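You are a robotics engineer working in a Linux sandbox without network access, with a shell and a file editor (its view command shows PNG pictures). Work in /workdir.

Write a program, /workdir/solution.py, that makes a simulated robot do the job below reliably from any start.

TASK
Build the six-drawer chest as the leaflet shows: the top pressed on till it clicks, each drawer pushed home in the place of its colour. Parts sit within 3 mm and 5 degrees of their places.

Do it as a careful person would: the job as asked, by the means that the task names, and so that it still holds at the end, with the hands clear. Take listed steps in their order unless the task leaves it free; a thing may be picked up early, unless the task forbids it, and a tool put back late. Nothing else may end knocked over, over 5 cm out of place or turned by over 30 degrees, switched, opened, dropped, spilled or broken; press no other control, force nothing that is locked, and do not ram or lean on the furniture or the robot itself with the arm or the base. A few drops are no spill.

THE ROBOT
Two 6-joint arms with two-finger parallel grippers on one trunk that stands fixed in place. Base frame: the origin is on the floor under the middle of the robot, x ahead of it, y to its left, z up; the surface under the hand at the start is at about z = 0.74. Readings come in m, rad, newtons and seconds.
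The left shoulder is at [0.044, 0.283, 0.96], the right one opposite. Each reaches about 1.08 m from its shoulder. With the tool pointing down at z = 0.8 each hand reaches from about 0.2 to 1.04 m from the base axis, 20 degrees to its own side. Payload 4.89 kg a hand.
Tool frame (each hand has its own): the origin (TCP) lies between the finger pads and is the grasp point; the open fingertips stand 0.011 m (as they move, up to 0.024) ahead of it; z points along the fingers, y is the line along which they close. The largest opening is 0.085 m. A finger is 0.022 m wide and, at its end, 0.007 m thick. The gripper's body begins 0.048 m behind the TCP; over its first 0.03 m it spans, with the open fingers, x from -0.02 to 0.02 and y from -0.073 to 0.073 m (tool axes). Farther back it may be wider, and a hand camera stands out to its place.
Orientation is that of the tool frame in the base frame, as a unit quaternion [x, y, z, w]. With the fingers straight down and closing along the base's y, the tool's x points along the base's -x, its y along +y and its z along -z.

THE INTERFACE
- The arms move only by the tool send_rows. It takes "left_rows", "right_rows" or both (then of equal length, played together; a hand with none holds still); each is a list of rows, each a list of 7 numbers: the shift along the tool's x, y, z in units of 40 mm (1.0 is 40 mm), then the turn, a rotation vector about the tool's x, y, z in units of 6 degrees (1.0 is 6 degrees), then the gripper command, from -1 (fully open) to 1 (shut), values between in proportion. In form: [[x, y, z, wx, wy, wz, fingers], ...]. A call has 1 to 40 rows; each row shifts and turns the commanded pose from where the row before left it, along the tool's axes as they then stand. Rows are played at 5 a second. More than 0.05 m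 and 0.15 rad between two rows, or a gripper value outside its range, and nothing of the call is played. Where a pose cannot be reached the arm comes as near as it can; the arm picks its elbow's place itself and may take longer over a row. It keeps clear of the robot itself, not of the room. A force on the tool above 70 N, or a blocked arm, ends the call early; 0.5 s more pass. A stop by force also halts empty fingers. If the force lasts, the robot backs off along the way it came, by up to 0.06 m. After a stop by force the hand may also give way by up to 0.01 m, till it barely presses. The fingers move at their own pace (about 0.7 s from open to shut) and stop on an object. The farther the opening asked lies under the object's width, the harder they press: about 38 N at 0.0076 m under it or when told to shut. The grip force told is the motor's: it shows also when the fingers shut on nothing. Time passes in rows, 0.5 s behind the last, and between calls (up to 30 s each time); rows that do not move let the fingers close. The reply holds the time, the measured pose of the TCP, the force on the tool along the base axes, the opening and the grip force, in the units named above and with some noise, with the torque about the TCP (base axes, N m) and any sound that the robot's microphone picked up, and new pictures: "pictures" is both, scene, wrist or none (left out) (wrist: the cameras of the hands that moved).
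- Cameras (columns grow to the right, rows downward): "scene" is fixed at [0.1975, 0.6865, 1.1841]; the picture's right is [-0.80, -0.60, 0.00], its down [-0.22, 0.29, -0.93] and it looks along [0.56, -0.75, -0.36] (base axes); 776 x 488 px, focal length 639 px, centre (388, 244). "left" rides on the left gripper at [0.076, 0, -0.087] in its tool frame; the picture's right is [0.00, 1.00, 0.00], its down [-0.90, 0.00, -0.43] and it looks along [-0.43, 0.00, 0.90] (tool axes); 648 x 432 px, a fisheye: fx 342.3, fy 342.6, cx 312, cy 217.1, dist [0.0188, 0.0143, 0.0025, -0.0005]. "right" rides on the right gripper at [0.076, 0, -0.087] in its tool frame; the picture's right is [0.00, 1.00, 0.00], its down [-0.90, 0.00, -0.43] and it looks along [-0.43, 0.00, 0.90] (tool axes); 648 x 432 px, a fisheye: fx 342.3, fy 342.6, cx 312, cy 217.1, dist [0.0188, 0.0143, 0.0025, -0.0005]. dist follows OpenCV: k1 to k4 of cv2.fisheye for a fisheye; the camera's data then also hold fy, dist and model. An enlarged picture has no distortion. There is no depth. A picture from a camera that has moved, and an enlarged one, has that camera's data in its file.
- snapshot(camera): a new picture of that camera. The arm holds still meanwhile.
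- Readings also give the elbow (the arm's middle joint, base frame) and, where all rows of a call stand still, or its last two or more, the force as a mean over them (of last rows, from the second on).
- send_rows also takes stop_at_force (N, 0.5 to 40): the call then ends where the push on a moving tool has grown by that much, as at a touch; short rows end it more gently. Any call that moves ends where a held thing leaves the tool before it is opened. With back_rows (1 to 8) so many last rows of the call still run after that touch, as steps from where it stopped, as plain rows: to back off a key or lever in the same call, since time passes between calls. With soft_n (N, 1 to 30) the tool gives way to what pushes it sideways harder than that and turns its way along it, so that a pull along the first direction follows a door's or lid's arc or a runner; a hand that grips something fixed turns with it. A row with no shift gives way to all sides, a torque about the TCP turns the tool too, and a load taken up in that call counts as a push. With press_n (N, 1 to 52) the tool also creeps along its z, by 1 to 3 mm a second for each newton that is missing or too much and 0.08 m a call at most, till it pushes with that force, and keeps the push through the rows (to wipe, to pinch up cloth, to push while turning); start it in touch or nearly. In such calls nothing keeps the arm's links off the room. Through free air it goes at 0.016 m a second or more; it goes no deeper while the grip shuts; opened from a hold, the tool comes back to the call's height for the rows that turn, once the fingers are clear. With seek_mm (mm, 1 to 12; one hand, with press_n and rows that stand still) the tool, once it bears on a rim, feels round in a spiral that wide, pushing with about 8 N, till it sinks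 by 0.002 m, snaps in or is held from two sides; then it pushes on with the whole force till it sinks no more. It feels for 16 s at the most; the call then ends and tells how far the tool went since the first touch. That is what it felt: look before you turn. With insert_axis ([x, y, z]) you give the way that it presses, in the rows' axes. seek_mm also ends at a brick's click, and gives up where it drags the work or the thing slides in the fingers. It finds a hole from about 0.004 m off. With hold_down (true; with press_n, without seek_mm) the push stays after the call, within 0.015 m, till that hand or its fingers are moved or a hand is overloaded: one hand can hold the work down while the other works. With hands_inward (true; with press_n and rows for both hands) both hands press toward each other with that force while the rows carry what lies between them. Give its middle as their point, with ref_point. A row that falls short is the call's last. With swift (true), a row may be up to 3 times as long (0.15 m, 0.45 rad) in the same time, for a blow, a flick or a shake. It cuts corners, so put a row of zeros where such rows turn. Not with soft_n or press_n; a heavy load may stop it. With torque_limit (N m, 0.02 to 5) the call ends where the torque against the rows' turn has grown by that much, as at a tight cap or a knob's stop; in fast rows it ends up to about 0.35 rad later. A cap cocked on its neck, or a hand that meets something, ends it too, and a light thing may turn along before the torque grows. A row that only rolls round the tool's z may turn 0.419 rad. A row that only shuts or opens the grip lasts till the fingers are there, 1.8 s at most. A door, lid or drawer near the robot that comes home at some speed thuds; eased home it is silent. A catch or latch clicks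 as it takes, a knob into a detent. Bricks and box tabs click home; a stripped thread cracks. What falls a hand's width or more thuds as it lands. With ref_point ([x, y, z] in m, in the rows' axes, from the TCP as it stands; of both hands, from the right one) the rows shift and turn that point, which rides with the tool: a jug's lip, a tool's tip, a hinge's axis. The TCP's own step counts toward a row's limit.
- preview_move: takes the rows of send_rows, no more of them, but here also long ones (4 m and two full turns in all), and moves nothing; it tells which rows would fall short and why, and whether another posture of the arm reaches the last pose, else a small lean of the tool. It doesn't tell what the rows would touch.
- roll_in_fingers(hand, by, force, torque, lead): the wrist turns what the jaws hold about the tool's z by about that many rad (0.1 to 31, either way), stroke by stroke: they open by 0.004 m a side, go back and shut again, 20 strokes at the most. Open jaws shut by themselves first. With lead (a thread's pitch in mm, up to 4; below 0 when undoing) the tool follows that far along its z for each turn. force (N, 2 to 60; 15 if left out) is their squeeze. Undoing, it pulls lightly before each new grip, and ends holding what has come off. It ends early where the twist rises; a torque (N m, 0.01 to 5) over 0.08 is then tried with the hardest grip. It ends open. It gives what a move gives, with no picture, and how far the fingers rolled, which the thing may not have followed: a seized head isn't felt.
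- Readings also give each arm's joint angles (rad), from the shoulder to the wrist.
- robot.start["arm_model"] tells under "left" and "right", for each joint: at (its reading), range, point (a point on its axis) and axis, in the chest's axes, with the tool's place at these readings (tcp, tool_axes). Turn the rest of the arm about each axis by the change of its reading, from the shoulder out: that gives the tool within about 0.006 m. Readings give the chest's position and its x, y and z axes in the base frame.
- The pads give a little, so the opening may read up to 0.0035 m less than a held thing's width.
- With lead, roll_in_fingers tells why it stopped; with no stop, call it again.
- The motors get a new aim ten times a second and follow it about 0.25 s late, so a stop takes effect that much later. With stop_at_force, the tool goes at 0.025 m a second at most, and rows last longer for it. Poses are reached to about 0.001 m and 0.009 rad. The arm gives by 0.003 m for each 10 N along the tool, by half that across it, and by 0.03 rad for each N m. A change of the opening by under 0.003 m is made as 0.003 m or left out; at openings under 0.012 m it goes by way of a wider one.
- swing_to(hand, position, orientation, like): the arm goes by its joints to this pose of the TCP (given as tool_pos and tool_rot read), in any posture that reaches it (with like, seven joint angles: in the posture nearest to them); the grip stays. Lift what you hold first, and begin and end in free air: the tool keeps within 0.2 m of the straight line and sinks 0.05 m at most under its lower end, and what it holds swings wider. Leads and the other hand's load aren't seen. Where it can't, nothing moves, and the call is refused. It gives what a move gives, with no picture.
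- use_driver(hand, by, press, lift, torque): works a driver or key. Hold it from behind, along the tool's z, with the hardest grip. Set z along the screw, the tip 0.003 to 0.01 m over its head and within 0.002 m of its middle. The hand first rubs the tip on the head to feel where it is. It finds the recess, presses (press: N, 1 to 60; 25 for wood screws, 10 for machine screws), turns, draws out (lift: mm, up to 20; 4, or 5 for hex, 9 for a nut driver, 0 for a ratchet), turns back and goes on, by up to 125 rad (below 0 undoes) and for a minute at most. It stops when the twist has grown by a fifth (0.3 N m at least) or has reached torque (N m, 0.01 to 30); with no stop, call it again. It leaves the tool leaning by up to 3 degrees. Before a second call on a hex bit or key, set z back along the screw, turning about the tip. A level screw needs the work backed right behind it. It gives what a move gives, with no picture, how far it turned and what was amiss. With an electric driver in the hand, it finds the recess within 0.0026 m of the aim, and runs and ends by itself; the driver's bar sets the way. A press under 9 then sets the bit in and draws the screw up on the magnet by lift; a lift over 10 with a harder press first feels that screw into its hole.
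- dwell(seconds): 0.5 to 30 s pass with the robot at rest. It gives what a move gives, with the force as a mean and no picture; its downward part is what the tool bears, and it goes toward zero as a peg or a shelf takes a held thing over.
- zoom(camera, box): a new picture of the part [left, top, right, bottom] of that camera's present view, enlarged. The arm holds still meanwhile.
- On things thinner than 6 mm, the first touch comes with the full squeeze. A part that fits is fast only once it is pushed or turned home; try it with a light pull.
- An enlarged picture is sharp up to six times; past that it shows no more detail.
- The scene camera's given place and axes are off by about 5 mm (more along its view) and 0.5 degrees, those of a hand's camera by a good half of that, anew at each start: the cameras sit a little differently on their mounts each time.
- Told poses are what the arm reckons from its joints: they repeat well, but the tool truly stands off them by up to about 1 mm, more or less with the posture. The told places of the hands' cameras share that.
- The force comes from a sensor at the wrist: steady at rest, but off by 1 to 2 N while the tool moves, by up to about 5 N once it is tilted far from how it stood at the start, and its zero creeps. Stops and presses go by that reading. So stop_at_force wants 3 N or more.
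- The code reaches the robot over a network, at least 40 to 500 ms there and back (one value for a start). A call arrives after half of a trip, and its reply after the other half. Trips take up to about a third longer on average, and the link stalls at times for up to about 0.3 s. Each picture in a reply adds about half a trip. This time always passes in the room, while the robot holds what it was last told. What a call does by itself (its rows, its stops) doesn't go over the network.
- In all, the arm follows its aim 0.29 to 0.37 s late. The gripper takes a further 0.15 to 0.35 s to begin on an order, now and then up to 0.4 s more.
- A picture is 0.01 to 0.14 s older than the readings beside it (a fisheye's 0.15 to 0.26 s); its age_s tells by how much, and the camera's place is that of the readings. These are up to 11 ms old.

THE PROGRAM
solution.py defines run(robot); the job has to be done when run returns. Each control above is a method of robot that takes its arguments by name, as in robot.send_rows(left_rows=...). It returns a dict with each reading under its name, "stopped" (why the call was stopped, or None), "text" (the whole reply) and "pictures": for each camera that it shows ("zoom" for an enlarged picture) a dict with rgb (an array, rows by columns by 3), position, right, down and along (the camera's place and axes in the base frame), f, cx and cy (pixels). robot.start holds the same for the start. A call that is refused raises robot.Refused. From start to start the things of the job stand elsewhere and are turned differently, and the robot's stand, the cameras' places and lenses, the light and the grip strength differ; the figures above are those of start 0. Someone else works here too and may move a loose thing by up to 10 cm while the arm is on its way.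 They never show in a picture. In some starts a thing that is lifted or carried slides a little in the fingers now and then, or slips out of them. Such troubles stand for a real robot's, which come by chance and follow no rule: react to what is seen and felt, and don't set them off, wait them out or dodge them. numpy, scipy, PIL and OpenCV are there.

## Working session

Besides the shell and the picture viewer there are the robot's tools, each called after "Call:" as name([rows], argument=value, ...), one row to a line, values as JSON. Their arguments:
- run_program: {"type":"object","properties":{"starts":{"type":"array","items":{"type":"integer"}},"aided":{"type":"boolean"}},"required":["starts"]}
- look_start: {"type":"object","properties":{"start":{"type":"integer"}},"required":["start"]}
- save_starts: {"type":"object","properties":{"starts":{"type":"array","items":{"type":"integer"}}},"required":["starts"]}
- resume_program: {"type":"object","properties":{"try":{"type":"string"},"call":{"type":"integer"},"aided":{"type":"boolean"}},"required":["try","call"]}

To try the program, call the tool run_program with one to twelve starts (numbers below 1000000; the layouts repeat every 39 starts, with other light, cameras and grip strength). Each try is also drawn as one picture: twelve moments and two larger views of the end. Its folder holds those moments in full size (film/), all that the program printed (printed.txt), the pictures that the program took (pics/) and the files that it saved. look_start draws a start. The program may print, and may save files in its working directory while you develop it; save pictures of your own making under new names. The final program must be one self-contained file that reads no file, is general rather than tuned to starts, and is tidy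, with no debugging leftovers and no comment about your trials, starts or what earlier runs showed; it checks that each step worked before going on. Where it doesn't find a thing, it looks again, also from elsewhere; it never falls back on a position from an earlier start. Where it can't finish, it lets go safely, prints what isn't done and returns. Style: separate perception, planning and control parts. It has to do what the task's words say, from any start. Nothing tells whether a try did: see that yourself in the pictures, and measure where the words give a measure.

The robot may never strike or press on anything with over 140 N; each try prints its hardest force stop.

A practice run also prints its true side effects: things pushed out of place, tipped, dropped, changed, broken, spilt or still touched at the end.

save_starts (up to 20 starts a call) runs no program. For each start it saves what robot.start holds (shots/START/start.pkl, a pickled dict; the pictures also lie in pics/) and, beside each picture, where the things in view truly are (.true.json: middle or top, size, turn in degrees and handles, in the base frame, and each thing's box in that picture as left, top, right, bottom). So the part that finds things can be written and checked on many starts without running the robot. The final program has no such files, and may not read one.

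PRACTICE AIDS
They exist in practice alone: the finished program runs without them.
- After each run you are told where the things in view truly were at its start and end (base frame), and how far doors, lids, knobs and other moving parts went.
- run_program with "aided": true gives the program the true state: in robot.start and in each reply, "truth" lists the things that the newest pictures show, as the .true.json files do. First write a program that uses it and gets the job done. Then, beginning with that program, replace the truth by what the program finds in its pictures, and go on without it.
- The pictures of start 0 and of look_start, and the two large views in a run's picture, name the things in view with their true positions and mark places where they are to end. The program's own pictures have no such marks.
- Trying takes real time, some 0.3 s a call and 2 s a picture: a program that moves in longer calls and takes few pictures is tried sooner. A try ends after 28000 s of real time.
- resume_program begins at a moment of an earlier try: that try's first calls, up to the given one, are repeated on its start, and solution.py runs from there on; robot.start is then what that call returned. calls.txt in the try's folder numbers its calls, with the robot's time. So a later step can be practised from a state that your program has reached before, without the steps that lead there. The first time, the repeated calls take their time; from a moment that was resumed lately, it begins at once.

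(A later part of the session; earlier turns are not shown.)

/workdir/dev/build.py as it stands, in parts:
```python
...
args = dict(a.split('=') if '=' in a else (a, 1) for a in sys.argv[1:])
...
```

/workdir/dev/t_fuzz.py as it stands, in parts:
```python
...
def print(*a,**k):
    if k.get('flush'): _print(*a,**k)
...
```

```bash
cd /workdir && for r in 037_start66; do echo == $r; awk '/STEP the back/{f=1} /STEP the top/{f=0} f' runs/$r/log.txt | grep "threaded\|TROUBLE\|seat\|gauge\|settled" | sed 's/^\[ *[0-9]*\] //' | cut -c1-150; done; grep "\] frame\|mounts\|felt" runs/037_start66/log.txt | head -8 | cut -c1-120; ls runs/037_start66 | grep back
```

```text
== 037_start66
  gauge back sheet 0.89 moved (-0.00 -0.32 0.00 | 0.05 0.00 0.01) frame (866.10 -169.53 751.58 | 0.00 0.00 -0.00)
  gauge back sheet 0.87 moved (0.09 0.29 -0.07 | 0.13 -0.14 0.03) frame (866.57 -168.88 750.94 | 0.00 0.00 -0.00)
  gauge back sheet 0.88 moved (-0.42 0.17 -0.00 | 0.24 0.05 -0.01) frame (866.67 -169.00 751.19 | 0.00 0.00 0.03)
  gauge back sheet 0.83 moved (1.22 0.38 -0.54 | 0.01 -0.21 -0.80) frame (866.32 -168.91 751.46 | 0.00 0.00 0.07)
  settled after 7 [[0.18, -0.06, -0.16], [0.18, 0.07, 0.09]]
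  threaded False [[-75.83, 0.17, -1.06], [75.15, -0.08, -3.35]] [-1.4 -2.5  4.4]
  gauge back sheet 0.95 moved (0.23 -0.13 0.35 | 0.03 0.21 0.21) frame (866.14 -169.50 751.73 | 0.00 0.00 -0.17)
  gauge back sheet 0.88 moved (-0.22 0.01 0.08 | 0.05 -0.17 -0.18) frame (866.61 -169.15 751.60 | 0.00 0.00 0.07)
  settled after 7 [[-0.03, 0.39, -0.09], [-0.03, 0.03, -0.4]]
  threaded False [[-75.77, 0.34, -0.88], [75.2, 0.09, -4.02]] [-1.7 -2.7  3.1]
  gauge back sheet 0.85 moved (-0.56 0.28 -0.02 | 0.04 0.09 -0.05) frame (866.49 -168.49 751.63 | 0.00 0.00 0.28)
  gauge back sheet 0.9 moved (0.87 -0.61 -0.16 | -0.13 0.11 0.31) frame (866.16 -169.52 751.69 | 0.00 0.00 -0.07)
  settled after 7 [[0.55, -0.0, -0.17], [0.55, 0.02, 0.62]]
  threaded False [[-74.99, 0.63, -1.69], [75.99, 0.4, -4.12]] [-1.1 -3.5  4.6]
  gauge back sheet 0.88 moved (-0.86 0.44 -0.11 | 0.12 -0.10 -0.31) frame (866.39 -168.97 751.37 | 0.00 0.00 0.16)
  gauge back sheet 0.89 moved (0.43 -0.05 0.05 | -0.04 0.10 0.21) frame (866.08 -169.38 751.61 | 0.00 0.00 -0.06)
  settled after 2 [[-0.2, -0.08, 0.04], [-0.21, -0.07, -0.4]]
  threaded False [[-75.31, 0.31, -1.43], [75.66, -0.33, -4.04]] [-1.5 -3.8  4.7]
  gauge back sheet 0.89 moved (-0.38 -0.12 0.29 | 0.03 0.12 -0.05) frame (866.43 -169.37 751.59 | 0.00 0.00 -0.02)
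  gauge back sheet 0.93 moved (0.39 0.10 -0.25 | -0.18 -0.04 0.08) frame (866.20 -169.43 751.69 | 0.00 -0.00 -0.08)
  settled after 8 [[-0.08, 0.01, -0.23], [-0.08, 0.29, -0.03]]
  threaded False [[-74.63, 0.95, -2.81], [76.36, 0.85, -4.21]] [-1.9 -3.1  2.7]
  gauge back sheet 0.94 moved (0.45 -0.11 0.06 | -0.02 -0.07 -0.04) frame (866.17 -169.51 751.73 | 0.00 -0.00 -0.10)
  gauge back sheet 0.89 moved (-0.40 0.04 -0.16 | 0.11 -0.02 0.03) frame (866.62 -169.40 751.65 | 0.00 0.00 -0.01)
  settled after 1 [[-0.0, 0.09, 0.41], [-0.0, -0.1, 0.28]]
  threaded False [[-76.35, -1.01, 3.21], [74.6, -1.2, -0.42]] [-1.6 -3.1  4.4]
  gauge back sheet 0.88 moved (0.30 -0.05 0.18 | -0.06 0.08 -0.00) frame (866.21 -169.55 751.66 | 0.00 0.00 -0.04)
  gauge back sheet 0.96 moved (-0.98 -0.25 0.52 | -0.04 0.05 0.58) frame (867.02 -169.50 750.91 | 0.00 0.00 -0.31)
  settled after 4 [[-0.43, -0.01, 0.02], [-0.43, 0.16, -0.17]]
  threaded True [[-75.79, 0.54, -19.03], [75.21, 0.61, -19.19]] [-2.02 -3.11  3.25]
  seat back sheet 1.0 (-0.28 0.03 1.54 | 0.20 -0.03 -0.07) frame (866.35 -169.84 751.66 | 0.00 0.00 0.03)
[  74] frame (866.31 -169.52 754.07 | 0.00 0.00 -0.01) [np.float64(0.66), np.float64(0.88), np.float64(0.92), np.float64
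[  74] mounts ['(-0.48 0.49 3.39 | -0.37 0.06 -0.03)', '(3.24 0.26 0.62 | 0.17 0.11 -0.11)']
[  94] felt left True -2.54 [ 1.5  -0.88 -0.44]
[ 118] felt right True -2.44 [-0.99 -3.02  1.94]
[ 127] frame (866.10 -169.53 751.58 | 0.00 0.00 -0.00) [np.float64(0.66), np.float64(0.88), np.float64(0.92), np.float64
[ 127] mounts ['(-0.63 -1.65 4.61 | -0.37 0.07 -0.04)', '(3.26 -1.71 2.04 | 0.18 0.12 -0.12)']
d016_there_back_sheet.jpg
d017_gauge_back_sheet.jpg
d018_gauge_back_sheet.jpg
d019_gauge_back_sheet.jpg
d020_gauge_back_sheet.jpg
d021_gauge_back_sheet.jpg
d022_gauge_back_sheet.jpg
d023_gauge_back_sheet.jpg
d024_gauge_back_sheet.jpg
d025_gauge_back_sheet.jpg
d026_gauge_back_sheet.jpg
d027_gauge_back_sheet.jpg
d028_gauge_back_sheet.jpg
d029_gauge_back_sheet.jpg
d030_gauge_back_sheet.jpg
d031_gauge_back_sheet.jpg
d032_gauge_back_sheet.jpg
d033_seat_back_sheet.jpg
```

```bash
cd /workdir && for r in $(ls runs | grep "^031"); do echo "== $r"; cut -c1-130 runs/$r/printed.txt | uniq -c | head -8; grep "\] fallen " runs/$r/log.txt | cut -c8-110 | head -4; done; echo; cat runs/0{15,18,19,2[0-9],30,37}_*/printed.txt 2>/dev/null | grep "slipped" | sed 's/.*: the //; s/^\(red\|blue\|yellow\) //' | sort | uniq -c
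```

```text
== 031_start0
      1 the right upright: the upright slipped out of the left hand
      6 the left upright: no hand can take the part where it lies and bring it to its place
      1 Stopping: the left upright did not go in
      1 Not done: the left upright, the back sheet, the top
fallen upright 0.83 (173.84 59.94 -3.27 | -90.04 -0.13 -60.08) 3
== 031_start10
      1 the middle upright: the upright slipped out of the left hand
      1 Not seen: upright
      1 the left upright: the part for it is not to be seen
      1 Not seen: upright
      1 the left upright: the part for it is not to be seen
      1 Not seen: upright
      1 the left upright: the part for it is not to be seen
      1 Not seen: upright
fallen upright 0.0 (183.83 153.08 -3.46 | 88.76 0.12 84.15) 0
fallen upright 0.0 (183.84 153.15 -3.46 | 88.76 0.11 84.16) 0
fallen upright 0.0 (183.59 153.19 -3.53 | 88.68 0.25 84.00) 0
fallen upright 0.0 (183.28 153.16 -3.19 | 88.72 0.25 84.00) 0
== 031_start11
      1 the left upright: the upright slipped out of the left hand
      1 Not seen: upright
      1 the left upright: the part for it is not to be seen
      1 Not seen: upright
      1 the left upright: the part for it is not to be seen
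      1 Not seen: upright
      1 the left upright: the part for it is not to be seen
      1 Not seen: upright
fallen upright 0.59 (113.72 342.47 -3.12 | 88.91 0.06 87.08) 3
fallen upright 0.6 (112.89 342.64 -3.22 | 88.94 0.04 87.07) 3
fallen upright 0.54 (113.24 342.64 -3.70 | 88.36 0.26 87.00) 3
fallen upright 0.53 (113.44 342.67 -4.02 | 88.35 0.21 87.00) 3
== 031_start14
      1 the left upright: the upright slipped out of the left hand
      5 the left upright: no hand can take the part where it lies and bring it to its place
      1 Stopping: the left upright did not go in
      1 Not done: the left upright, the back sheet, the top
fallen upright 0.85 (121.18 113.79 10.32 | 96.96 5.38 31.90) 6
== 031_start16
      1 the middle upright: the upright slipped out of the left hand
      1 Not seen: upright
      1 the left upright: the part for it is not to be seen
      1 Not seen: upright
      1 the left upright: the part for it is not to be seen
      1 Not seen: upright
      1 the left upright: the part for it is not to be seen
      1 Not seen: upright
fallen upright 0.68 (158.48 139.44 -1.48 | 89.07 0.91 52.94) 3
fallen upright 0.67 (158.46 139.37 -1.66 | 89.08 0.93 52.93) 3
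fallen upright 0.68 (158.50 139.32 -1.49 | 89.07 0.91 52.94) 3
fallen upright 0.67 (158.61 139.33 -1.38 | 89.06 0.90 52.94) 3
== 031_start18
      1 the right upright: the upright slipped out of the right hand
      1 the back sheet: the back sheet slipped out of the left hand
      5 the back sheet: no hand can take the part where it lies and bring it to its place
      1 Stopping: the back sheet did not go in
      1 Not done: the back sheet, the top
fallen shelf 0.84 (-93.36 -52.99 -0.05 | 179.93 -0.15 -179.84) 6
fallen shelf 0.61 (-190.01 33.03 0.61 | 5.63 0.92 -89.85) 6
fallen shelf 0.46 (-190.01 33.68 -0.59 | 6.18 -0.12 -89.98) 6
fallen shelf 0.56 (-190.27 -81.18 -0.62 | 178.46 -1.38 90.05) 6
== 031_start2
      1 the left upright: the upright slipped out of the left hand
      1 the back sheet: the back sheet slipped out of the left hand
      5 the back sheet: no hand can take the part where it lies and bring it to its place
      1 Stopping: the back sheet did not go in
      1 Not done: the back sheet, the top
fallen upright 0.88 (80.15 284.82 -0.51 | -0.00 0.01 0.76) 6
fallen back sheet 0.88 (-47.20 298.93 8.69 | 84.29 6.75 -37.27) 6
== 031_start3
      1 the right upright: the upright slipped out of the left hand
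      1 the back sheet: the back sheet slipped out of the right hand
      1 the top: the top slipped out of the right hand at its place
      1 the top: the top is not seen in its place
      1 The chest is built.
fallen back sheet 0.36 (-147.82 437.14 -26.12 | 73.58 -6.56 -2.09) 6
fallen back sheet 0.89 (55.98 -35.22 101.32 | 0.20 -34.93 -90.01) 6
== 031_start4
      1 the middle upright: the upright slipped out of the left hand
      1 the back sheet: the back sheet slipped out of the left hand
      5 the back sheet: no hand can take the part where it lies and bring it to its place
      1 Stopping: the back sheet did not go in
      1 Not done: the back sheet, the top
fallen back sheet 0.92 (-116.38 323.58 15.78 | 89.81 -0.05 -81.81) 6
== 031_start6
      1 the right upright: the upright slipped out of the left hand
fallen upright 0.61 (132.43 66.44 -3.09 | -89.24 -0.06 -84.13) 6
fallen upright 0.6 (132.48 66.43 -2.86 | -89.24 -0.09 -84.11) 6
fallen upright 0.61 (132.07 66.38 -2.81 | -89.22 -0.10 -84.13) 5
fallen upright 0.6 (132.15 66.31 -2.77 | -89.21 -0.11 -84.14) 5
== 031_start7
      1 the middle upright: the upright slipped out of the left hand
      1 the back sheet: the back sheet slipped out of the right hand
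      1 the back sheet: the back sheet does not go into its grooves
      1 the top: the top slipped out of the right hand at its place
      1 The chest is built.
fallen upright 0.3 (-10.04 -69.90 56.20 | 0.14 0.09 0.26) 6
fallen upright 0.93 (30.03 0.11 117.16 | 6.84 -43.97 -4.81) 6
fallen back sheet 0.56 (-85.56 243.74 1.95 | -89.81 -0.10 90.16) 6
fallen back sheet 0.35 (-85.28 247.22 -2.16 | -89.44 -11.92 90.06) 6
== 031_start9
      1 the right upright: the upright slipped out of the left hand
      1 the back sheet: the back sheet slipped out of the right hand
      5 the back sheet: no hand can take the part where it lies and bring it to its place
      1 Stopping: the back sheet did not go in
      1 Not done: the back sheet, the top
fallen upright 0.9 (41.60 32.94 52.20 | 90.02 -57.09 -89.56) 6
fallen back sheet 0.89 (-23.49 -29.46 129.58 | -88.54 -0.14 -86.75) 6

      2 back sheet slipped out of the left hand
     37 drawer slipped out of the right hand
     22 shelf slipped out of the left hand
      1 shelf slipped out of the left hand at its place
      2 top slipped out of the right hand
      1 top slipped out of the right hand at its place
      7 upright slipped out of the left hand
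      1 upright slipped out of the right hand
```

```bash
cd /workdir && sed -n 1,345p src/p3_planning.py | sed -n 150,345p; sed -n 393,490p src/p3_planning.py
```

```text
    return chosen


HOVER = 55.0                        # how far from a part a hand begins to close in, and how far it lifts it

# The bench stands in a corner: the two walls and the window with its sill, relative to the frame.
ROOM = Boxes.spanning([((-2000, 600), (-900, -720), (-750, 1500)), ((420, 600), (-900, 1500), (-750, 1500)),
                       ((-2000, -456), (-720, -512), (540, 1500))])


class Scene:
    """What is known to stand on the table."""

    def __init__(self):
        self.frame = None
        self.datum = None           # the frame's pose as the survey found it
        self.parts = []
        self.colours = None         # of the drawers, by row from the bottom and column from the left
        self.leaflet = Boxes.spanning([])
        self.stands = Boxes.spanning([])
        self.homes = []             # the parts as they were laid out
        self.surveyed = False

    @property
    def bodies(self):
        return [self.frame, *self.parts] if self.frame else []

    @property
    def board_height(self):
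        return self.frame.pose[2, 3] if self.frame else TABLE_HEIGHT + BOARD_THICKNESS

    def without(self, *bodies):
        return [body for body in self.bodies if body not in bodies]

    def built_in(self, *ignored):
        return [part for part in self.parts if part.seat is not None and part not in ignored]

    def loose(self, *ignored):
        return [part for part in self.parts if part.seat is None and part not in ignored]

    def missing(self):
        """The kind of each part whose place is not known."""
        return [shape for shape, count in KIT.items() for _ in range(count - sum(part.shape is shape for part in self.parts))]

    def chest(self, *ignored):
        """The frame with what is built into it, as one body."""
        return Body(assembled(self.built_in(*ignored)), self.datum)

    def move_frame(self, frame_pose):
        self.frame.pose = frame_pose
        for part in self.built_in():
            part.pose = frame_pose @ part.seat

    def rests_level(self, body):
        """Whether a part lies the right way up on the board or on its stand."""
        height = self.board_height + (RISER_HEIGHT if body.shape is SHELF else 0)
        return body.pose[2, 2] > 0.999 and abs(body.pose[2, 3] - height) < 3

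    def has_room_for(self, body):
        """Whether a fallen part can lie where it seems to, and is not just the edges of something else."""
        solid = Boxes.joined([self.stands, *(other.solid for other in self.bodies)])
        sunk = solid.distances(transform(body.pose, body.shape.inner)) < 0.3
        return sunk.mean() < 0.5 and stands_free(body, self.bodies, LEANING)

    def covers(self, body):
        """Whether other parts lie over most of the place where a part was."""
        others = Boxes.joined(part.hull for part in self.loose())
        hidden = others.hide(transform(body.pose, body.shape.inner), body.centre + (0, 0, 400))
        return hidden.mean() >= 0.5 and stands_free(body, self.bodies)

    def note_homes(self):
        self.homes = [copy.copy(body) for body in self.bodies if self.rests_level(body)]
        self.stands = Boxes.joined(Boxes.spanning(STANDS.get(home.shape, [])).at(home.pose) for home in self.homes)

    def free_places(self, places, drawers, *spaces):
        """Those of the places where one of the drawers would lie clear of all else, and of the spaces."""
        taken = Boxes.joined([self.obstacles(*drawers if len(drawers) == 1 else ()), *spaces])
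        return [place for place in places if DRAWER.hull.at(shift(z=7) @ place).clearance(taken) > 6]

    def resting_places(self, part, taken_from):
        """Where a held part can be put back: where it was taken from, or where one of its kind was laid out."""
        others = Boxes.joined(body.hull for body in self.without(part))
        return [home.pose for home in (Body(part.shape, taken_from), *self.homes)
                if home.shape is part.shape and self.rests_level(home) and home.hull.clearance(others) > -1]

    def laying_places(self, part, in_hand):
        """Yields poses in which a held part touches the board well clear of all else, the flattest first."""
        stances = [tool_pose((0, 0, 0), yaw, pitch) @ turn(x=lean) @ in_hand
                   for yaw, pitch, lean in grid(spread(90, 45), (0, 25, -25, 50), (0, 30, -30))]
        spots = transform(self.frame.pose, grid((-150, -90, -30), sorted(spread(350, 50), key=abs), (0,)))
        obstacles = self.obstacles(part)
        for stance in sorted(stances, key=lambda each: np.ptp(part.shape.hull.at(each).corners()[:, 2])):
            corners = part.shape.hull.at(stance).corners()
            for spot in spots:
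                place = pose(spot - (*corners.mean(0)[:2], corners[:, 2].min())) @ stance
                if part.shape.hull.at(shift(z=11) @ place).clearance(obstacles, 11) > 10:
                    yield place

    def lifted_free(self, part):
        """The part's pose at the end of a straight lift that frees it from what it lies among."""
        if not self.rests_level(part):
            obstacles = self.obstacles(part)
            resting = min(part.solid.clearance(obstacles), 0)
            slants = [axis for axis in (*part.pose[:3, :3].T, *-part.pose[:3, :3].T, np.array((-1, 0, 0))) if axis[2] > -0.1]
            for direction in ((0, 0, 1), *(unit(axis + (0, 0, rise)) for rise in (1, 0) for axis in slants)):
                for way in np.outer(range(5, 170, 5), direction):
                    room = part.solid.at(pose(way)).clearance(obstacles, 15)
                    if room < resting - 1.5:
                        break
                    if room > 12 and np.linalg.norm(way) >= HOVER:
                        return pose(way) @ part.pose
        return shift(z=HOVER) @ part.pose

    @property
    def walls(self):
        return ROOM.at(self.frame.pose) if self.frame else Boxes.spanning([])

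    def obstacles(self, *ignored):
        """The table and what is on it; till the survey is done, all that could stand there."""
        height = self.board_height + (-BOARD_THICKNESS if self.surveyed else 255)
        table = Boxes.spanning([((450, 1400), (-1000, 1000), (500, height))])
        return Boxes.joined([table, self.stands, self.leaflet, *(body.hull for body in self.without(*ignored))])


@dataclass
class Step:
    """One part to build in: its seat relative to the frame, and the height of the opening above the seat."""
    title: str
    shape: Shape
    seat: np.ndarray
    colour: str = "grey"
    headroom: float = np.inf

    @property
    def outward(self):
        """The way out of the seat."""
        return np.array((-1, 0, 0) if self.shape in (SHELF, DRAWER) else (0, 0, 1))

    @property
    def tolerance(self):
        """How far out of its seat the part may seem; the back sheet's height is hard to tell, and the top holds it down."""
        return 3.5 if self.shape is BACK else 2.0

    def suits(self, part):
        return (part.shape, part.colour) == (self.shape, self.colour)


def leaflet_steps(colours):
    """The steps in the leaflet's order, with the drawers' colours by row and column."""
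    sides = list(zip(("left", "right"), COLUMNS))
    steps = [Step(f"the {side} upright", UPRIGHT, shift(-1.5, y, FLOOR))
             for side, y in zip(("right", "middle", "left"), POST_ROWS)]
    steps.append(Step("the back sheet", BACK, shift(54.6, 0, FLOOR) @ turn(z=-90)))
    steps.append(Step("the top", TOP, shift(z=POST_TOP)))
    for row, z in zip(("lower", "upper"), RIB_TOPS):
        steps += [Step(f"the {row} {side} shelf", SHELF, shift(FRONT + 1, y, z)) for side, y in sides]
    floors, ceilings = (FLOOR, *np.add(RIB_TOPS, SHELF_THICKNESS)), (*np.subtract(RIB_TOPS, LIP), POST_TOP)
    for row, pair, floor, ceiling in zip(("bottom", "middle", "top"), colours, floors, ceilings):
        steps += [Step(f"the {row} {side} drawer", DRAWER, shift(FRONT, y, floor), colour, ceiling - floor)
                  for (side, y), colour in zip(sides, pair)]
    return steps


def feeding_path(step):
    """Poses, relative to the seat, that feed a shelf or a drawer in as far as the fingers can follow.

    A shelf goes in well above its ribs. A drawer has little room under the lip of the shelf
    above: tilted, it tucks its upper rear edge under the lip, and then lifts the lower one in.
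    """
    if step.shape is SHELF:
        return [shift(-out, 0, 7) for out in (134, 120, 28)]
    low = min(step.headroom - 31.5, 2.0)
    return [shift(x, 0, z) @ turn(y=tilt) @ shift(-112) for x, z, tilt in (
        (-26, low, 10), (-11, low, 10), (-2.2, low, 10), (-2.2, 1.9, 10), (4, 1.7, 5), (14, 1.2, 0), (69, 1.2, 0))]


def way_in(step):
    """Poses, relative to the seat, through which a hand has to be able to carry the step's part."""
    if step.shape in (SHELF, DRAWER):
        return feeding_path(step)
    return [shift(z=z) for z in {UPRIGHT: (0, 134), BACK: (40, 134), TOP: (0, 25)}[step.shape]]


# Places on the board, relative to the frame, where a drawer can wait, and where it can be taken anew the right way round.
SPARE_PLACES = [shift(x, y) @ turn(z=yaw) @ shift(-52) for yaw in (0, -45, -90)
                for y in (*range(-160, -440, -20), 65, -65) for x in (-160, -110, -60, 0)]
TURNING_PLACES = [shift(-160, -10) @ turn(z=yaw) @ shift(-52) for yaw in (0, 25, -25, 50, -50)]


def lane(step):
    """The space in front of an opening that a part and the fingers need, relative to the frame."""
    return Boxes.spanning([((-170, 0), (-52, 52), (-12, 60))]).at(step.seat)


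@dataclass(eq=False)
class Grip:
    return across, by_side + by_back


# The grips by which the parts can be built in, and those that take them as they are laid out.
BUILDING_GRIPS = {UPRIGHT: [UPRIGHT_GRIP], BACK: BACK_GRIPS[1:], TOP: TOP_GRIPS, SHELF: SHELF_GRIPS,
                  DRAWER: [drawer_grip(18, 0, 25, opening) for opening in (68, 61)]}
FETCHING_GRIPS = {**BUILDING_GRIPS, BACK: BACK_GRIPS[:1]}


def rim_grips(span, axis, depths=(4.5, 9, 16, 24), play=14):
    """Grips on the four rims of a box that is squeezed along one axis."""
    box, axes = Boxes.spanning([span]), np.eye(3)
    middle, half = box.centres[0], box.halves[0]
    width = 2 * half[axis]
    for rim, side, (end, inset), pitch, flip, depth in itertools.product(
            {0, 1, 2} - {axis}, (-1, 1), ((0, 0), (-1, 14), (1, 14), (-1, 3), (1, 3)),
            (0, -22.5, 22.5, -45, 45, -60, 60), (1, -1), depths):
        outward, closing = side * axes[rim], flip * axes[axis]
        along = np.cross(closing, -outward)
        spot = middle + outward * half + end * along * np.maximum(half - inset, 0)
        corner = fingertip(width) * np.cos(np.radians(pitch)) + 11 * abs(np.sin(np.radians(pitch)))
        tool = pose(spot + (corner - depth) * outward, np.array([along, closing, -outward]).T) @ turn(y=pitch)
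        yield Grip(tool, width, width + play, outward)


def slanted_grips():
    """Grips on a lying upright between one end and the nearer rib; leaning over that end, the hand reaches farther."""
    for symmetry, (rib, to_end, lean) in itertools.product(UPRIGHT.symmetries, ((36.6, -38, -15), (75, 44.5, 13))):
        slant = symmetry @ shift(0, 9.5, rib) @ turn(x=lean)
        for grip in rim_grips(((-41, 41), (-5, 0), (0, to_end)), 2, depths=[3.3], play=8):
            if grip.outward[1] > 0:
                yield grip.turned(slant)


def pad_cover(grip, span):
    """How many square millimetres of a pad lie on a box."""
    tip = fingertip(grip.width)
    pad = transform(grip.tool, grid(spread(10.5, 1), (0,), tip - np.arange(0.5, 30)))
    return (Boxes.spanning([span]).distances(pad) < 0).sum()


@functools.cache
def all_grips(shape):
    """The grips that a kind of part allows: those that fetch it, then the firm ones near its middle, then the others."""
    rated = [(min(np.sqrt(cover), 18) - 0.08 * np.linalg.norm(grip.tool[:3, 3] - shape.hull.centres[0]), grip)
             for span, axis in shape.pinches for grip in rim_grips(span, axis)
             if (cover := pad_cover(grip, span)) > 12 and grip.swept.clearance(shape.solid, 5) > -0.6]
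    return [*FETCHING_GRIPS[shape], *(grip for _, grip in sorted(rated, key=lambda each: -each[0])),
            *(slanted_grips() if shape is UPRIGHT else ())]


@functools.cache
def scoops():
    """Ways to take the back sheet where it lies flat over a gap.

    Each has a grip that closes askew on a rim, with one finger under it; the shifts of an arc along which
    the hand then tips the sheet up about its far rim; and the grip that this comes to.
    """
    ways = []
    for depth, cant, along, face, yaw, roll in itertools.product(
            (9, 6.5), (40, 50, 60), sorted(spread(1.1, 0.1), key=abs), (90, -90), (0, 90, 180, 270), (90, -90)):
        lying = pose(BACK.hull.centres[0]) @ turn(x=face) @ turn(z=yaw)
        length, width, thickness = 2 * np.abs(BACK.hull.halves[0] @ lying[:3, :3])
        rim = lying @ shift(-length / 2, along * (width / 2 - 12), -thickness / 2)
        inward, _, up = rim[:3, :3].T
        angles = np.radians(np.linspace(0, cant, 5)[1:])
        opening = 1.5 + (depth * np.sin(angles[-1]) + 2 * thickness) / np.cos(angles[-1])
        askew = rim @ tool_pose((0, 0, 0), 0, 90 - cant) @ shift(1.5 - opening / 2, 0, depth - fingertip(opening))
        square = rim @ tool_pose((0, 0, thickness / 2), 0, 90) @ shift(z=depth - fingertip(thickness))
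        ways.append((Grip(askew @ turn(z=roll), thickness, opening, unit(0.4 * up - inward), doubt=opening),
                     [pose(length * ((1 - np.cos(angle)) * inward + np.sin(angle) * up)) for angle in angles],
                     Grip(square @ turn(z=roll), thickness, thickness + 14, -inward)))
    return ways


def meeting_turns(left_grip, right_grip):
    """How a part may be turned while both hands hold it, each from above and from its own side."""
    tools = np.array([left_grip.tool, right_grip.tool])
    wrists = placed(np.array([(0, 0, -150)]), tools)[:, 0]
    aligned = pose(rotation=Rotation.align_vectors(
        [(0, 1, 0), (0, 0, -1)], [wrists[0] - wrists[1], tools[:, :3, 2].sum(0) + 1e-3], (np.inf, 1))[0].as_matrix())
    turns = (turn(z=yaw) @ turn(y=-lean) @ aligned for yaw in (0, 25, -25) for lean in (0, 30, 60, -30))
    return [each for each in turns if (each @ tools)[:, 2, 2].max() < 0.1]


def touching_down(point, yaw, pitch):
    """The shut fingers with the lowest edge of their tips at the point."""
    return tool_pose(point, yaw, pitch) @ shift(-11 * np.sign(pitch), 0, -fingertip(0))


def pushing_poses(shape):
    """Ways for the shut fingers to touch a part so as to push it home, relative to the part.

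    The foremost edge of the tips meets a shelf or a drawer low down: riding over it would tip it.
    """
    if shape in (SHELF, DRAWER):
        point = (0, 0, 1.5 - LIP) if shape is SHELF else (KNOB[0][0], 0, KNOB[2][0] + 3)
        return [tool_pose(point, 0, 35) @ shift(11, 0, -fingertip(0))]
```

```bash
cd /workdir && cat dev/build.py; python3 dev/build.py final; grep -n -i "dbg\|debug\|checkpoint\|STATE\b\|pickle\|open(\|trial\|start [0-9]\|run [0-9]\|todo\|truth" solution.py; awk 'length>120{c++} length>125{d++} END{print c" lines >120; "d" >125"}' solution.py; awk 'length>120{print FILENAME":"NR": "length}' solution.py | tr '\n' ' ' | sed 's/solution.py://g'; python3 -m pyflakes solution.py 2>&1 | head; python3 - <<'E'
import ast,re,collections
src=open('/workdir/solution.py').read(); t=ast.parse(src)
names=set()
for n in ast.walk(t):
    if isinstance(n,(ast.FunctionDef,ast.ClassDef)): names.add(n.name)
for n in t.body:
    if isinstance(n,ast.Assign):
        for x in ast.walk(n):
            if isinstance(x,ast.Name) and isinstance(x.ctx,ast.Store): names.add(x.id)
for n in ast.walk(t):
    if isinstance(n,ast.Attribute) and isinstance(n.ctx,ast.Store): names.add(n.attr)
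print('unused', [n for n in names if len(re.findall(r'\b'+n+r'\b',src))<2])
# locals assigned but never read, parameters never read
for f in ast.walk(t):
    if isinstance(f,ast.FunctionDef):
        st={x.id for x in ast.walk(f) if isinstance(x,ast.Name) and isinstance(x.ctx,ast.Store)}|{a.arg for a in f.args.args}
        ld={x.id for x in ast.walk(f) if isinstance(x,ast.Name) and isinstance(x.ctx,ast.Load)}
        u=st-ld-{'_','self'}
        if u: print(f.name,f.lineno,u)
E
```

```text
"""build.py [final] [state=PATH] [extra=FILE]: assembles solution.py from src/"""
import sys, glob, base64, re
args = dict(a.split('=') if '=' in a else (a, 1) for a in sys.argv[1:])
text = '\n\n'.join(open(f).read().rstrip('\n') + '\n' for f in sorted(glob.glob('/workdir/src/p[0-9]_*.py')))
if 'final' in args:
    text = ''.join(l for l in text.splitlines(True) if not l.rstrip().endswith('# DBG'))
else:
    text += '\n\n' + open('/workdir/src/dbg.py').read()
    if 'state' in args:
        text += '\nSTATE = _pickle.loads(_b64.b64decode(%r))\n' % base64.b64encode(open(args['state'], 'rb').read())
    if 'v' in args: text += '\nVERBOSE[0] = True\n'
    if 'stop' in args: text += '\nSTOP_AT_TROUBLE = True\n'
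    if 'extra' in args: text += '\n' + open(args['extra']).read()
compile(text, 'solution.py', 'exec')
open('/workdir/solution.py', 'w').write(text); print(len(text.splitlines()), 'lines')
2460 lines
24 lines >120; 8 >125
284: 122 487: 121 492: 122 548: 121 833: 124 836: 122 849: 130 869: 123 1081: 130 1133: 124 1208: 126 1269: 125 1306: 124 1349: 122 1452: 121 1938: 129 1953: 122 1966: 124 1984: 132 1985: 122 1989: 126 2062: 128 2116: 125 2351: 134 
python3.13: No module named pyflakes
unused []
insert_plate 2319 {'met'}
push 2428 {'met'}
```

```bash
cd /workdir && sed -n 1,150p src/p3_planning.py; tail -8 src/p3_planning.py
```

```text
# ======================================================================================
# Planning
# ======================================================================================

class Reach:
    """The geometry of one arm: a turning base, two long links and three wrist joints."""

    SLACK = 10.0                    # kept back from the stretched-out arm
    BEND_LIMIT = 67.0               # how far the tool may lean out of the arm's plane
    ROLL_LIMIT = 170.0

    def __init__(self, model, chest_position):
        points, axes = 1000 * (np.array(model["point"]) + chest_position), np.array(model["axis"])
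        flat = points - np.outer(points @ axes[1], axes[1])
        self.base = points[0]
        self.aside = (points[6] - points[0]) @ axes[1]
        self.links = np.linalg.norm(flat[3] - flat[1]), np.linalg.norm(flat[4] - flat[3])
        self.wrist_length = abs((points[6] - points[5]) @ axes[5])
        self.tool_length = (1000 * (np.array(model["tcp"]) + chest_position) - points[5]) @ model["tool_axes"][2]

    def posture(self, tool):
        """The base's turn, the end of the forearm, and the two bends of the wrist."""
        last = tool[:3, 3] - self.tool_length * tool[:3, 2]
        x, y, _ = last - self.base
        swing = np.arctan2(y, x) - np.arcsin(self.aside / max(np.hypot(x, y), 200))
        normal = np.array([-np.sin(swing), np.cos(swing), 0])
        link = np.cross(tool[:3, 2], normal)
        first = last - self.wrist_length * link / np.linalg.norm(link)
        return np.degrees(swing), first - self.aside * normal, first, last

    def angles(self, tool):
        """The base's turn, the tool's lean within the arm's plane and out of it, and its roll."""
        swing = self.posture(tool)[0]
        (_, _, forward), (across, along, sideways), (_, _, up) = (turn(z=-swing) @ tool)[:3, :3] * (-1, 1, -1)
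        return np.array([swing, *np.degrees([np.arctan2(forward, up), np.arctan2(-sideways, np.hypot(across, along)),
                                             np.arctan2(across, along)])])

    def spare(self, tool):
        """How much farther the arm could stretch or its wrist turn, at 5 mm a degree; negative beyond its limits."""
        _, _, bend, roll = np.abs(self.angles(tool))
        return min(sum(self.links) - self.SLACK - np.linalg.norm(self.posture(tool)[1] - self.base),
                   5 * (self.BEND_LIMIT - bend), 5 * (self.ROLL_LIMIT - roll))

    def boxes(self, tool):
        """The forearm and the wrist."""
        _, forearm_end, first, last = self.posture(tool)
        span = forearm_end - self.base
        length = min(np.linalg.norm(span), sum(self.links))
        along = span / np.linalg.norm(span)
        upward = np.array([0, 0, 1]) - along[2] * along
        foot = (length ** 2 + self.links[0] ** 2 - self.links[1] ** 2) / (2 * length)
        rise = np.sqrt(max(self.links[0] ** 2 - foot ** 2, 0))
        elbow = self.base + foot * along + rise * upward / np.linalg.norm(upward)
        rods = []
        for start, end in ((elbow, forearm_end), (forearm_end, first), (first, last)):
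            rod_length = np.linalg.norm(end - start)
            placed = pose(start, Rotation.align_vectors([end - start], [(0, 0, 1)])[0].as_matrix())
            rods.append(Boxes.spanning([((-45, 45), (-45, 45), (-55, rod_length + 45))]).at(placed))
        return Boxes.joined(rods)

    def between(self, start, end, step, angle_step):
        """Poses along a straight line, with the wrist's joints turning evenly."""
        def rotations(count):
            angles = np.linspace(self.angles(start), self.angles(end), count + 1)
            return Rotation.from_euler("z", angles[:, :1], degrees=True) * Rotation.from_euler("YXZ", angles[:, 1:], degrees=True)

        coarse = rotations(10)
        angle = 10 * np.degrees((coarse[:-1].inv() * coarse[1:]).magnitude().max())
        count = int(max(np.linalg.norm(end[:3, 3] - start[:3, 3]) / step, angle / angle_step) - 1e-6) + 1
        positions = np.linspace(start[:3, 3], end[:3, 3], count + 1)
        return [pose(*each) for each in zip(positions, rotations(count).as_matrix() * (-1, 1, -1))][1:]


def plan_route(reach, start, goal, clearance, margin=14.0):
    """Corner poses of a free way from start to goal: straight, over the top or by a detour; else None."""
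    def raised(tool, height):
        corner = shift(z=max(height - tool[2, 3], 0)) @ tool
        inward = (reach.base - tool[:3, 3]) * (1, 1, 0)
        for _ in range(20):
            if reach.spare(corner) < 0:
                corner = pose(10 * inward / np.linalg.norm(inward)) @ corner
        return corner

    def free(first, last):
        tools = reach.between(first, last, 12, 4)
        for tool in tools[::-4] + tools:
            needed = min(margin, *(room - 0.5 + 0.15 * max(np.linalg.norm(tool[:3, 3] - end[:3, 3]) - 40, 0)
                                   for end, room in ends))
            if reach.spare(tool) < least_spare or clearance(tool) < needed:
                return False
        return True

    ends = [(start, clearance(start)), (goal, clearance(goal))]
    least_spare = min(reach.spare(start), 0) - 3
    if reach.spare(goal) < 0 or ends[1][1] < -2:
        return None
    if free(start, goal):
        return [goal]
    for height in min(start[2, 3], goal[2, 3]) + np.arange(40, 480, 40):
        corners = [start, raised(start, height), raised(goal, height), goal]
        if all(free(*leg) for leg in (corners[1:3], corners[:2], corners[2:])):
            return corners[1:]
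    return detour(reach, start, goal, free)


def detour(reach, start, goal, free, tries=250):
    """Grows free ways out of both ends, through random corners above the line between them, till two meet."""
    def nearest(ways):
        return ways[:1] + sorted(ways[1:], key=lambda way: np.linalg.norm(offset(way[-1], corner)[0]))[:3]

    dice = np.random.default_rng(0)
    line = reach.between(start, goal, 20, 10)
    outward, back = [[start]], [[goal]]
    for _ in range(tries):
        place, stance = (line[dice.choice((0, -1, dice.integers(len(line))))] for _ in range(2))
        righting = Rotation.align_vectors([(0, 0, -1)], [stance[:3, 2]])[0] ** dice.choice((0, 0, 0.5, 1))
        corner = pose(place[:3, 3] + dice.uniform((-140, -180, 20), (100, 180, 240)), righting.as_matrix() @ stance[:3, :3])
        joins = [next((way for way in nearest(ways) if free(way[-1], corner)), None) for ways in (outward, back)]
        if all(joins):
            return [*joins[0][1:], corner, *joins[1][::-1]]
        for ways, way in zip((outward, back), joins):
            if way:
                ways.append([*way, corner])
    return None


SIGHT = np.array([-0.2, 0, 0.98])   # in the tool's axes, where the fingers leave the hand's camera a free view


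def viewing_pose(target, yaw, pitch, distance):
    tool = tool_pose((0, 0, 0), yaw, pitch)
    return pose(target - transform(tool, np.array([76, 0, -87]) + distance * SIGHT)) @ tool


def facing_view(part, blockers, side):
    """The yaw and the pitch, as seen from the other side, that show most of a held part's face."""
    def shown(view):
        direction = tool_pose((0, 0, 0), *view)[:3, :3] @ SIGHT
        hidden = blockers.hide(transform(part.pose, part.shape.inner), part.centre - 300 * direction)
        return round(min(abs(direction @ part.pose[:3, :3] @ part.shape.normal), 0.55) * (1 - hidden.mean()), 1)

    return max(((side * yaw, pitch) for pitch in (40, 10) for yaw in (30, 75, -15)), key=shown)


def most_different(tools, count):
    """Some of the poses, turned as far from one another as they can be."""
    chosen = tools[:1]
    while len(chosen) < min(count, len(tools)):
        chosen.append(max(tools, key=lambda tool: min(np.linalg.norm(offset(tool, each)[1]) for each in chosen)))
    return chosen
    The foremost edge of the tips meets a shelf or a drawer low down: riding over it would tip it.
    """
    if shape in (SHELF, DRAWER):
        point = (0, 0, 1.5 - LIP) if shape is SHELF else (KNOB[0][0], 0, KNOB[2][0] + 3)
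        return [tool_pose(point, 0, 35) @ shift(11, 0, -fingertip(0))]
    points, yaws = {TOP: ([(-1.4, 0, 36)], (90, -90)), UPRIGHT: ([(0, 0, 118)], (0, 180)),
                    BACK: ([(x, 0, 118) for x in COLUMNS], (90, 0, 180))}[shape]
    return [touching_down(point, yaw, pitch) for pitch in (0, 12, 24, 36) for yaw in yaws for point in points]
```

```bash
cd /workdir && awk 'length>120 && !/# DBG$/{print FILENAME":"FNR": "$0}' src/p[0-9]_*.py
```

```text
src/p1_shapes.py:123:     [UPRIGHT_BODY, ((-50, 50), (-1.5, 1.5), (1.3, 118)), *(((-42.5, 42.5), (-9.5, 9.5), (z, z + 2.6)) for z in (34, 75))],
src/p2_perception.py:93:         return np.array([cv2.convertScaleAbs(cv2.distanceTransform(np.uint8(~each), cv2.DIST_L2, 3).clip(0, 99), alpha=4)
src/p2_perception.py:98:         """Where two straight edges meet: the ray to each such corner, and the normals of the planes through its edges."""
src/p2_perception.py:154:         offsets, strengths = view.edges_across(pixels, normals, int(max(6, 3 * typical + 3)), max(1, round(typical / 4)))
src/p2_perception.py:440:             fits += [fit(start @ half_turn, doubt=10) for start in (part.pose, best()[2]) for half_turn in shape.half_turns]
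src/p2_perception.py:443:         fits += [fit(square @ pose(way), COARSE_TO_FINE[4:], doubt=2) for way in 1.5 * grid((-1, 0, 1), (0,), (-1, 0, 1))]
src/p2_perception.py:457:         rating, guess, backdrop = fit_to_chest(shape, chest.pose @ seat @ pose(distance * outward), freedom, chest, views, others)
src/p2_perception.py:478:     """Up to count parts of one kind that rest at the likely poses or near any in the batches, where no other part does."""
src/p3_planning.py:65:             return Rotation.from_euler("z", angles[:, :1], degrees=True) * Rotation.from_euler("YXZ", angles[:, 1:], degrees=True)
src/p3_planning.py:117:         corner = pose(place[:3, 3] + dice.uniform((-140, -180, 20), (100, 180, 240)), righting.as_matrix() @ stance[:3, :3])
src/p3_planning.py:192:         return [shape for shape, count in KIT.items() for _ in range(count - sum(part.shape is shape for part in self.parts))]
src/p3_planning.py:253:             slants = [axis for axis in (*part.pose[:3, :3].T, *-part.pose[:3, :3].T, np.array((-1, 0, 0))) if axis[2] > -0.1]
src/p3_planning.py:290:         """How far out of its seat the part may seem; the back sheet's height is hard to tell, and the top holds it down."""
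src/p3_planning.py:333: # Places on the board, relative to the frame, where a drawer can wait, and where it can be taken anew the right way round.
src/p3_planning.py:436:     """The grips that a kind of part allows: those that fetch it, then the firm ones near its middle, then the others."""
src/p6_handle.py:30:         return min(ease, self.ease_at(arm, part, [place @ grip.tool for place in places], grip.width + 10)) if ease > 0 else ease
src/p6_handle.py:46:         """The holds that can bring the part to the places; each maps to its grip and the half turn that it allows for."""
src/p6_handle.py:59:             return (Boxes.joined([*links, *hands, part.shape.hull.at(place)]).clearance(self.scene.obstacles(part), 25) > 20
src/p6_handle.py:77:             longer = ([(self.cell.other(chain[0][0]), grip), *chain] for grip in all_grips(part.shape)[::5] for chain in chains[:6])
src/p6_handle.py:78:             chains = list(itertools.islice((chain for chain in longer if self.meeting(part, *chain[:2]) is not None), 40))
src/p6_handle.py:82:         """Takes up one of the parts by one of the grips, such that it can be brought to the places; gives the arm or None."""
src/p6_handle.py:161:             raise Trouble(f"the {arm.hand} hand {'met something on its way to' if met else 'did not close on'} the {part.name}")
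src/p6_handle.py:215:         """Holds the part out, measures it there, and lets the other hand take it on its way to the goals; gives that arm."""
src/p7_build.py:152:             met = arm.feel(*(arm.tool_for(entering(along, aside, height, lean)) for along, height, lean in stages), force=3.5, step=1)
```

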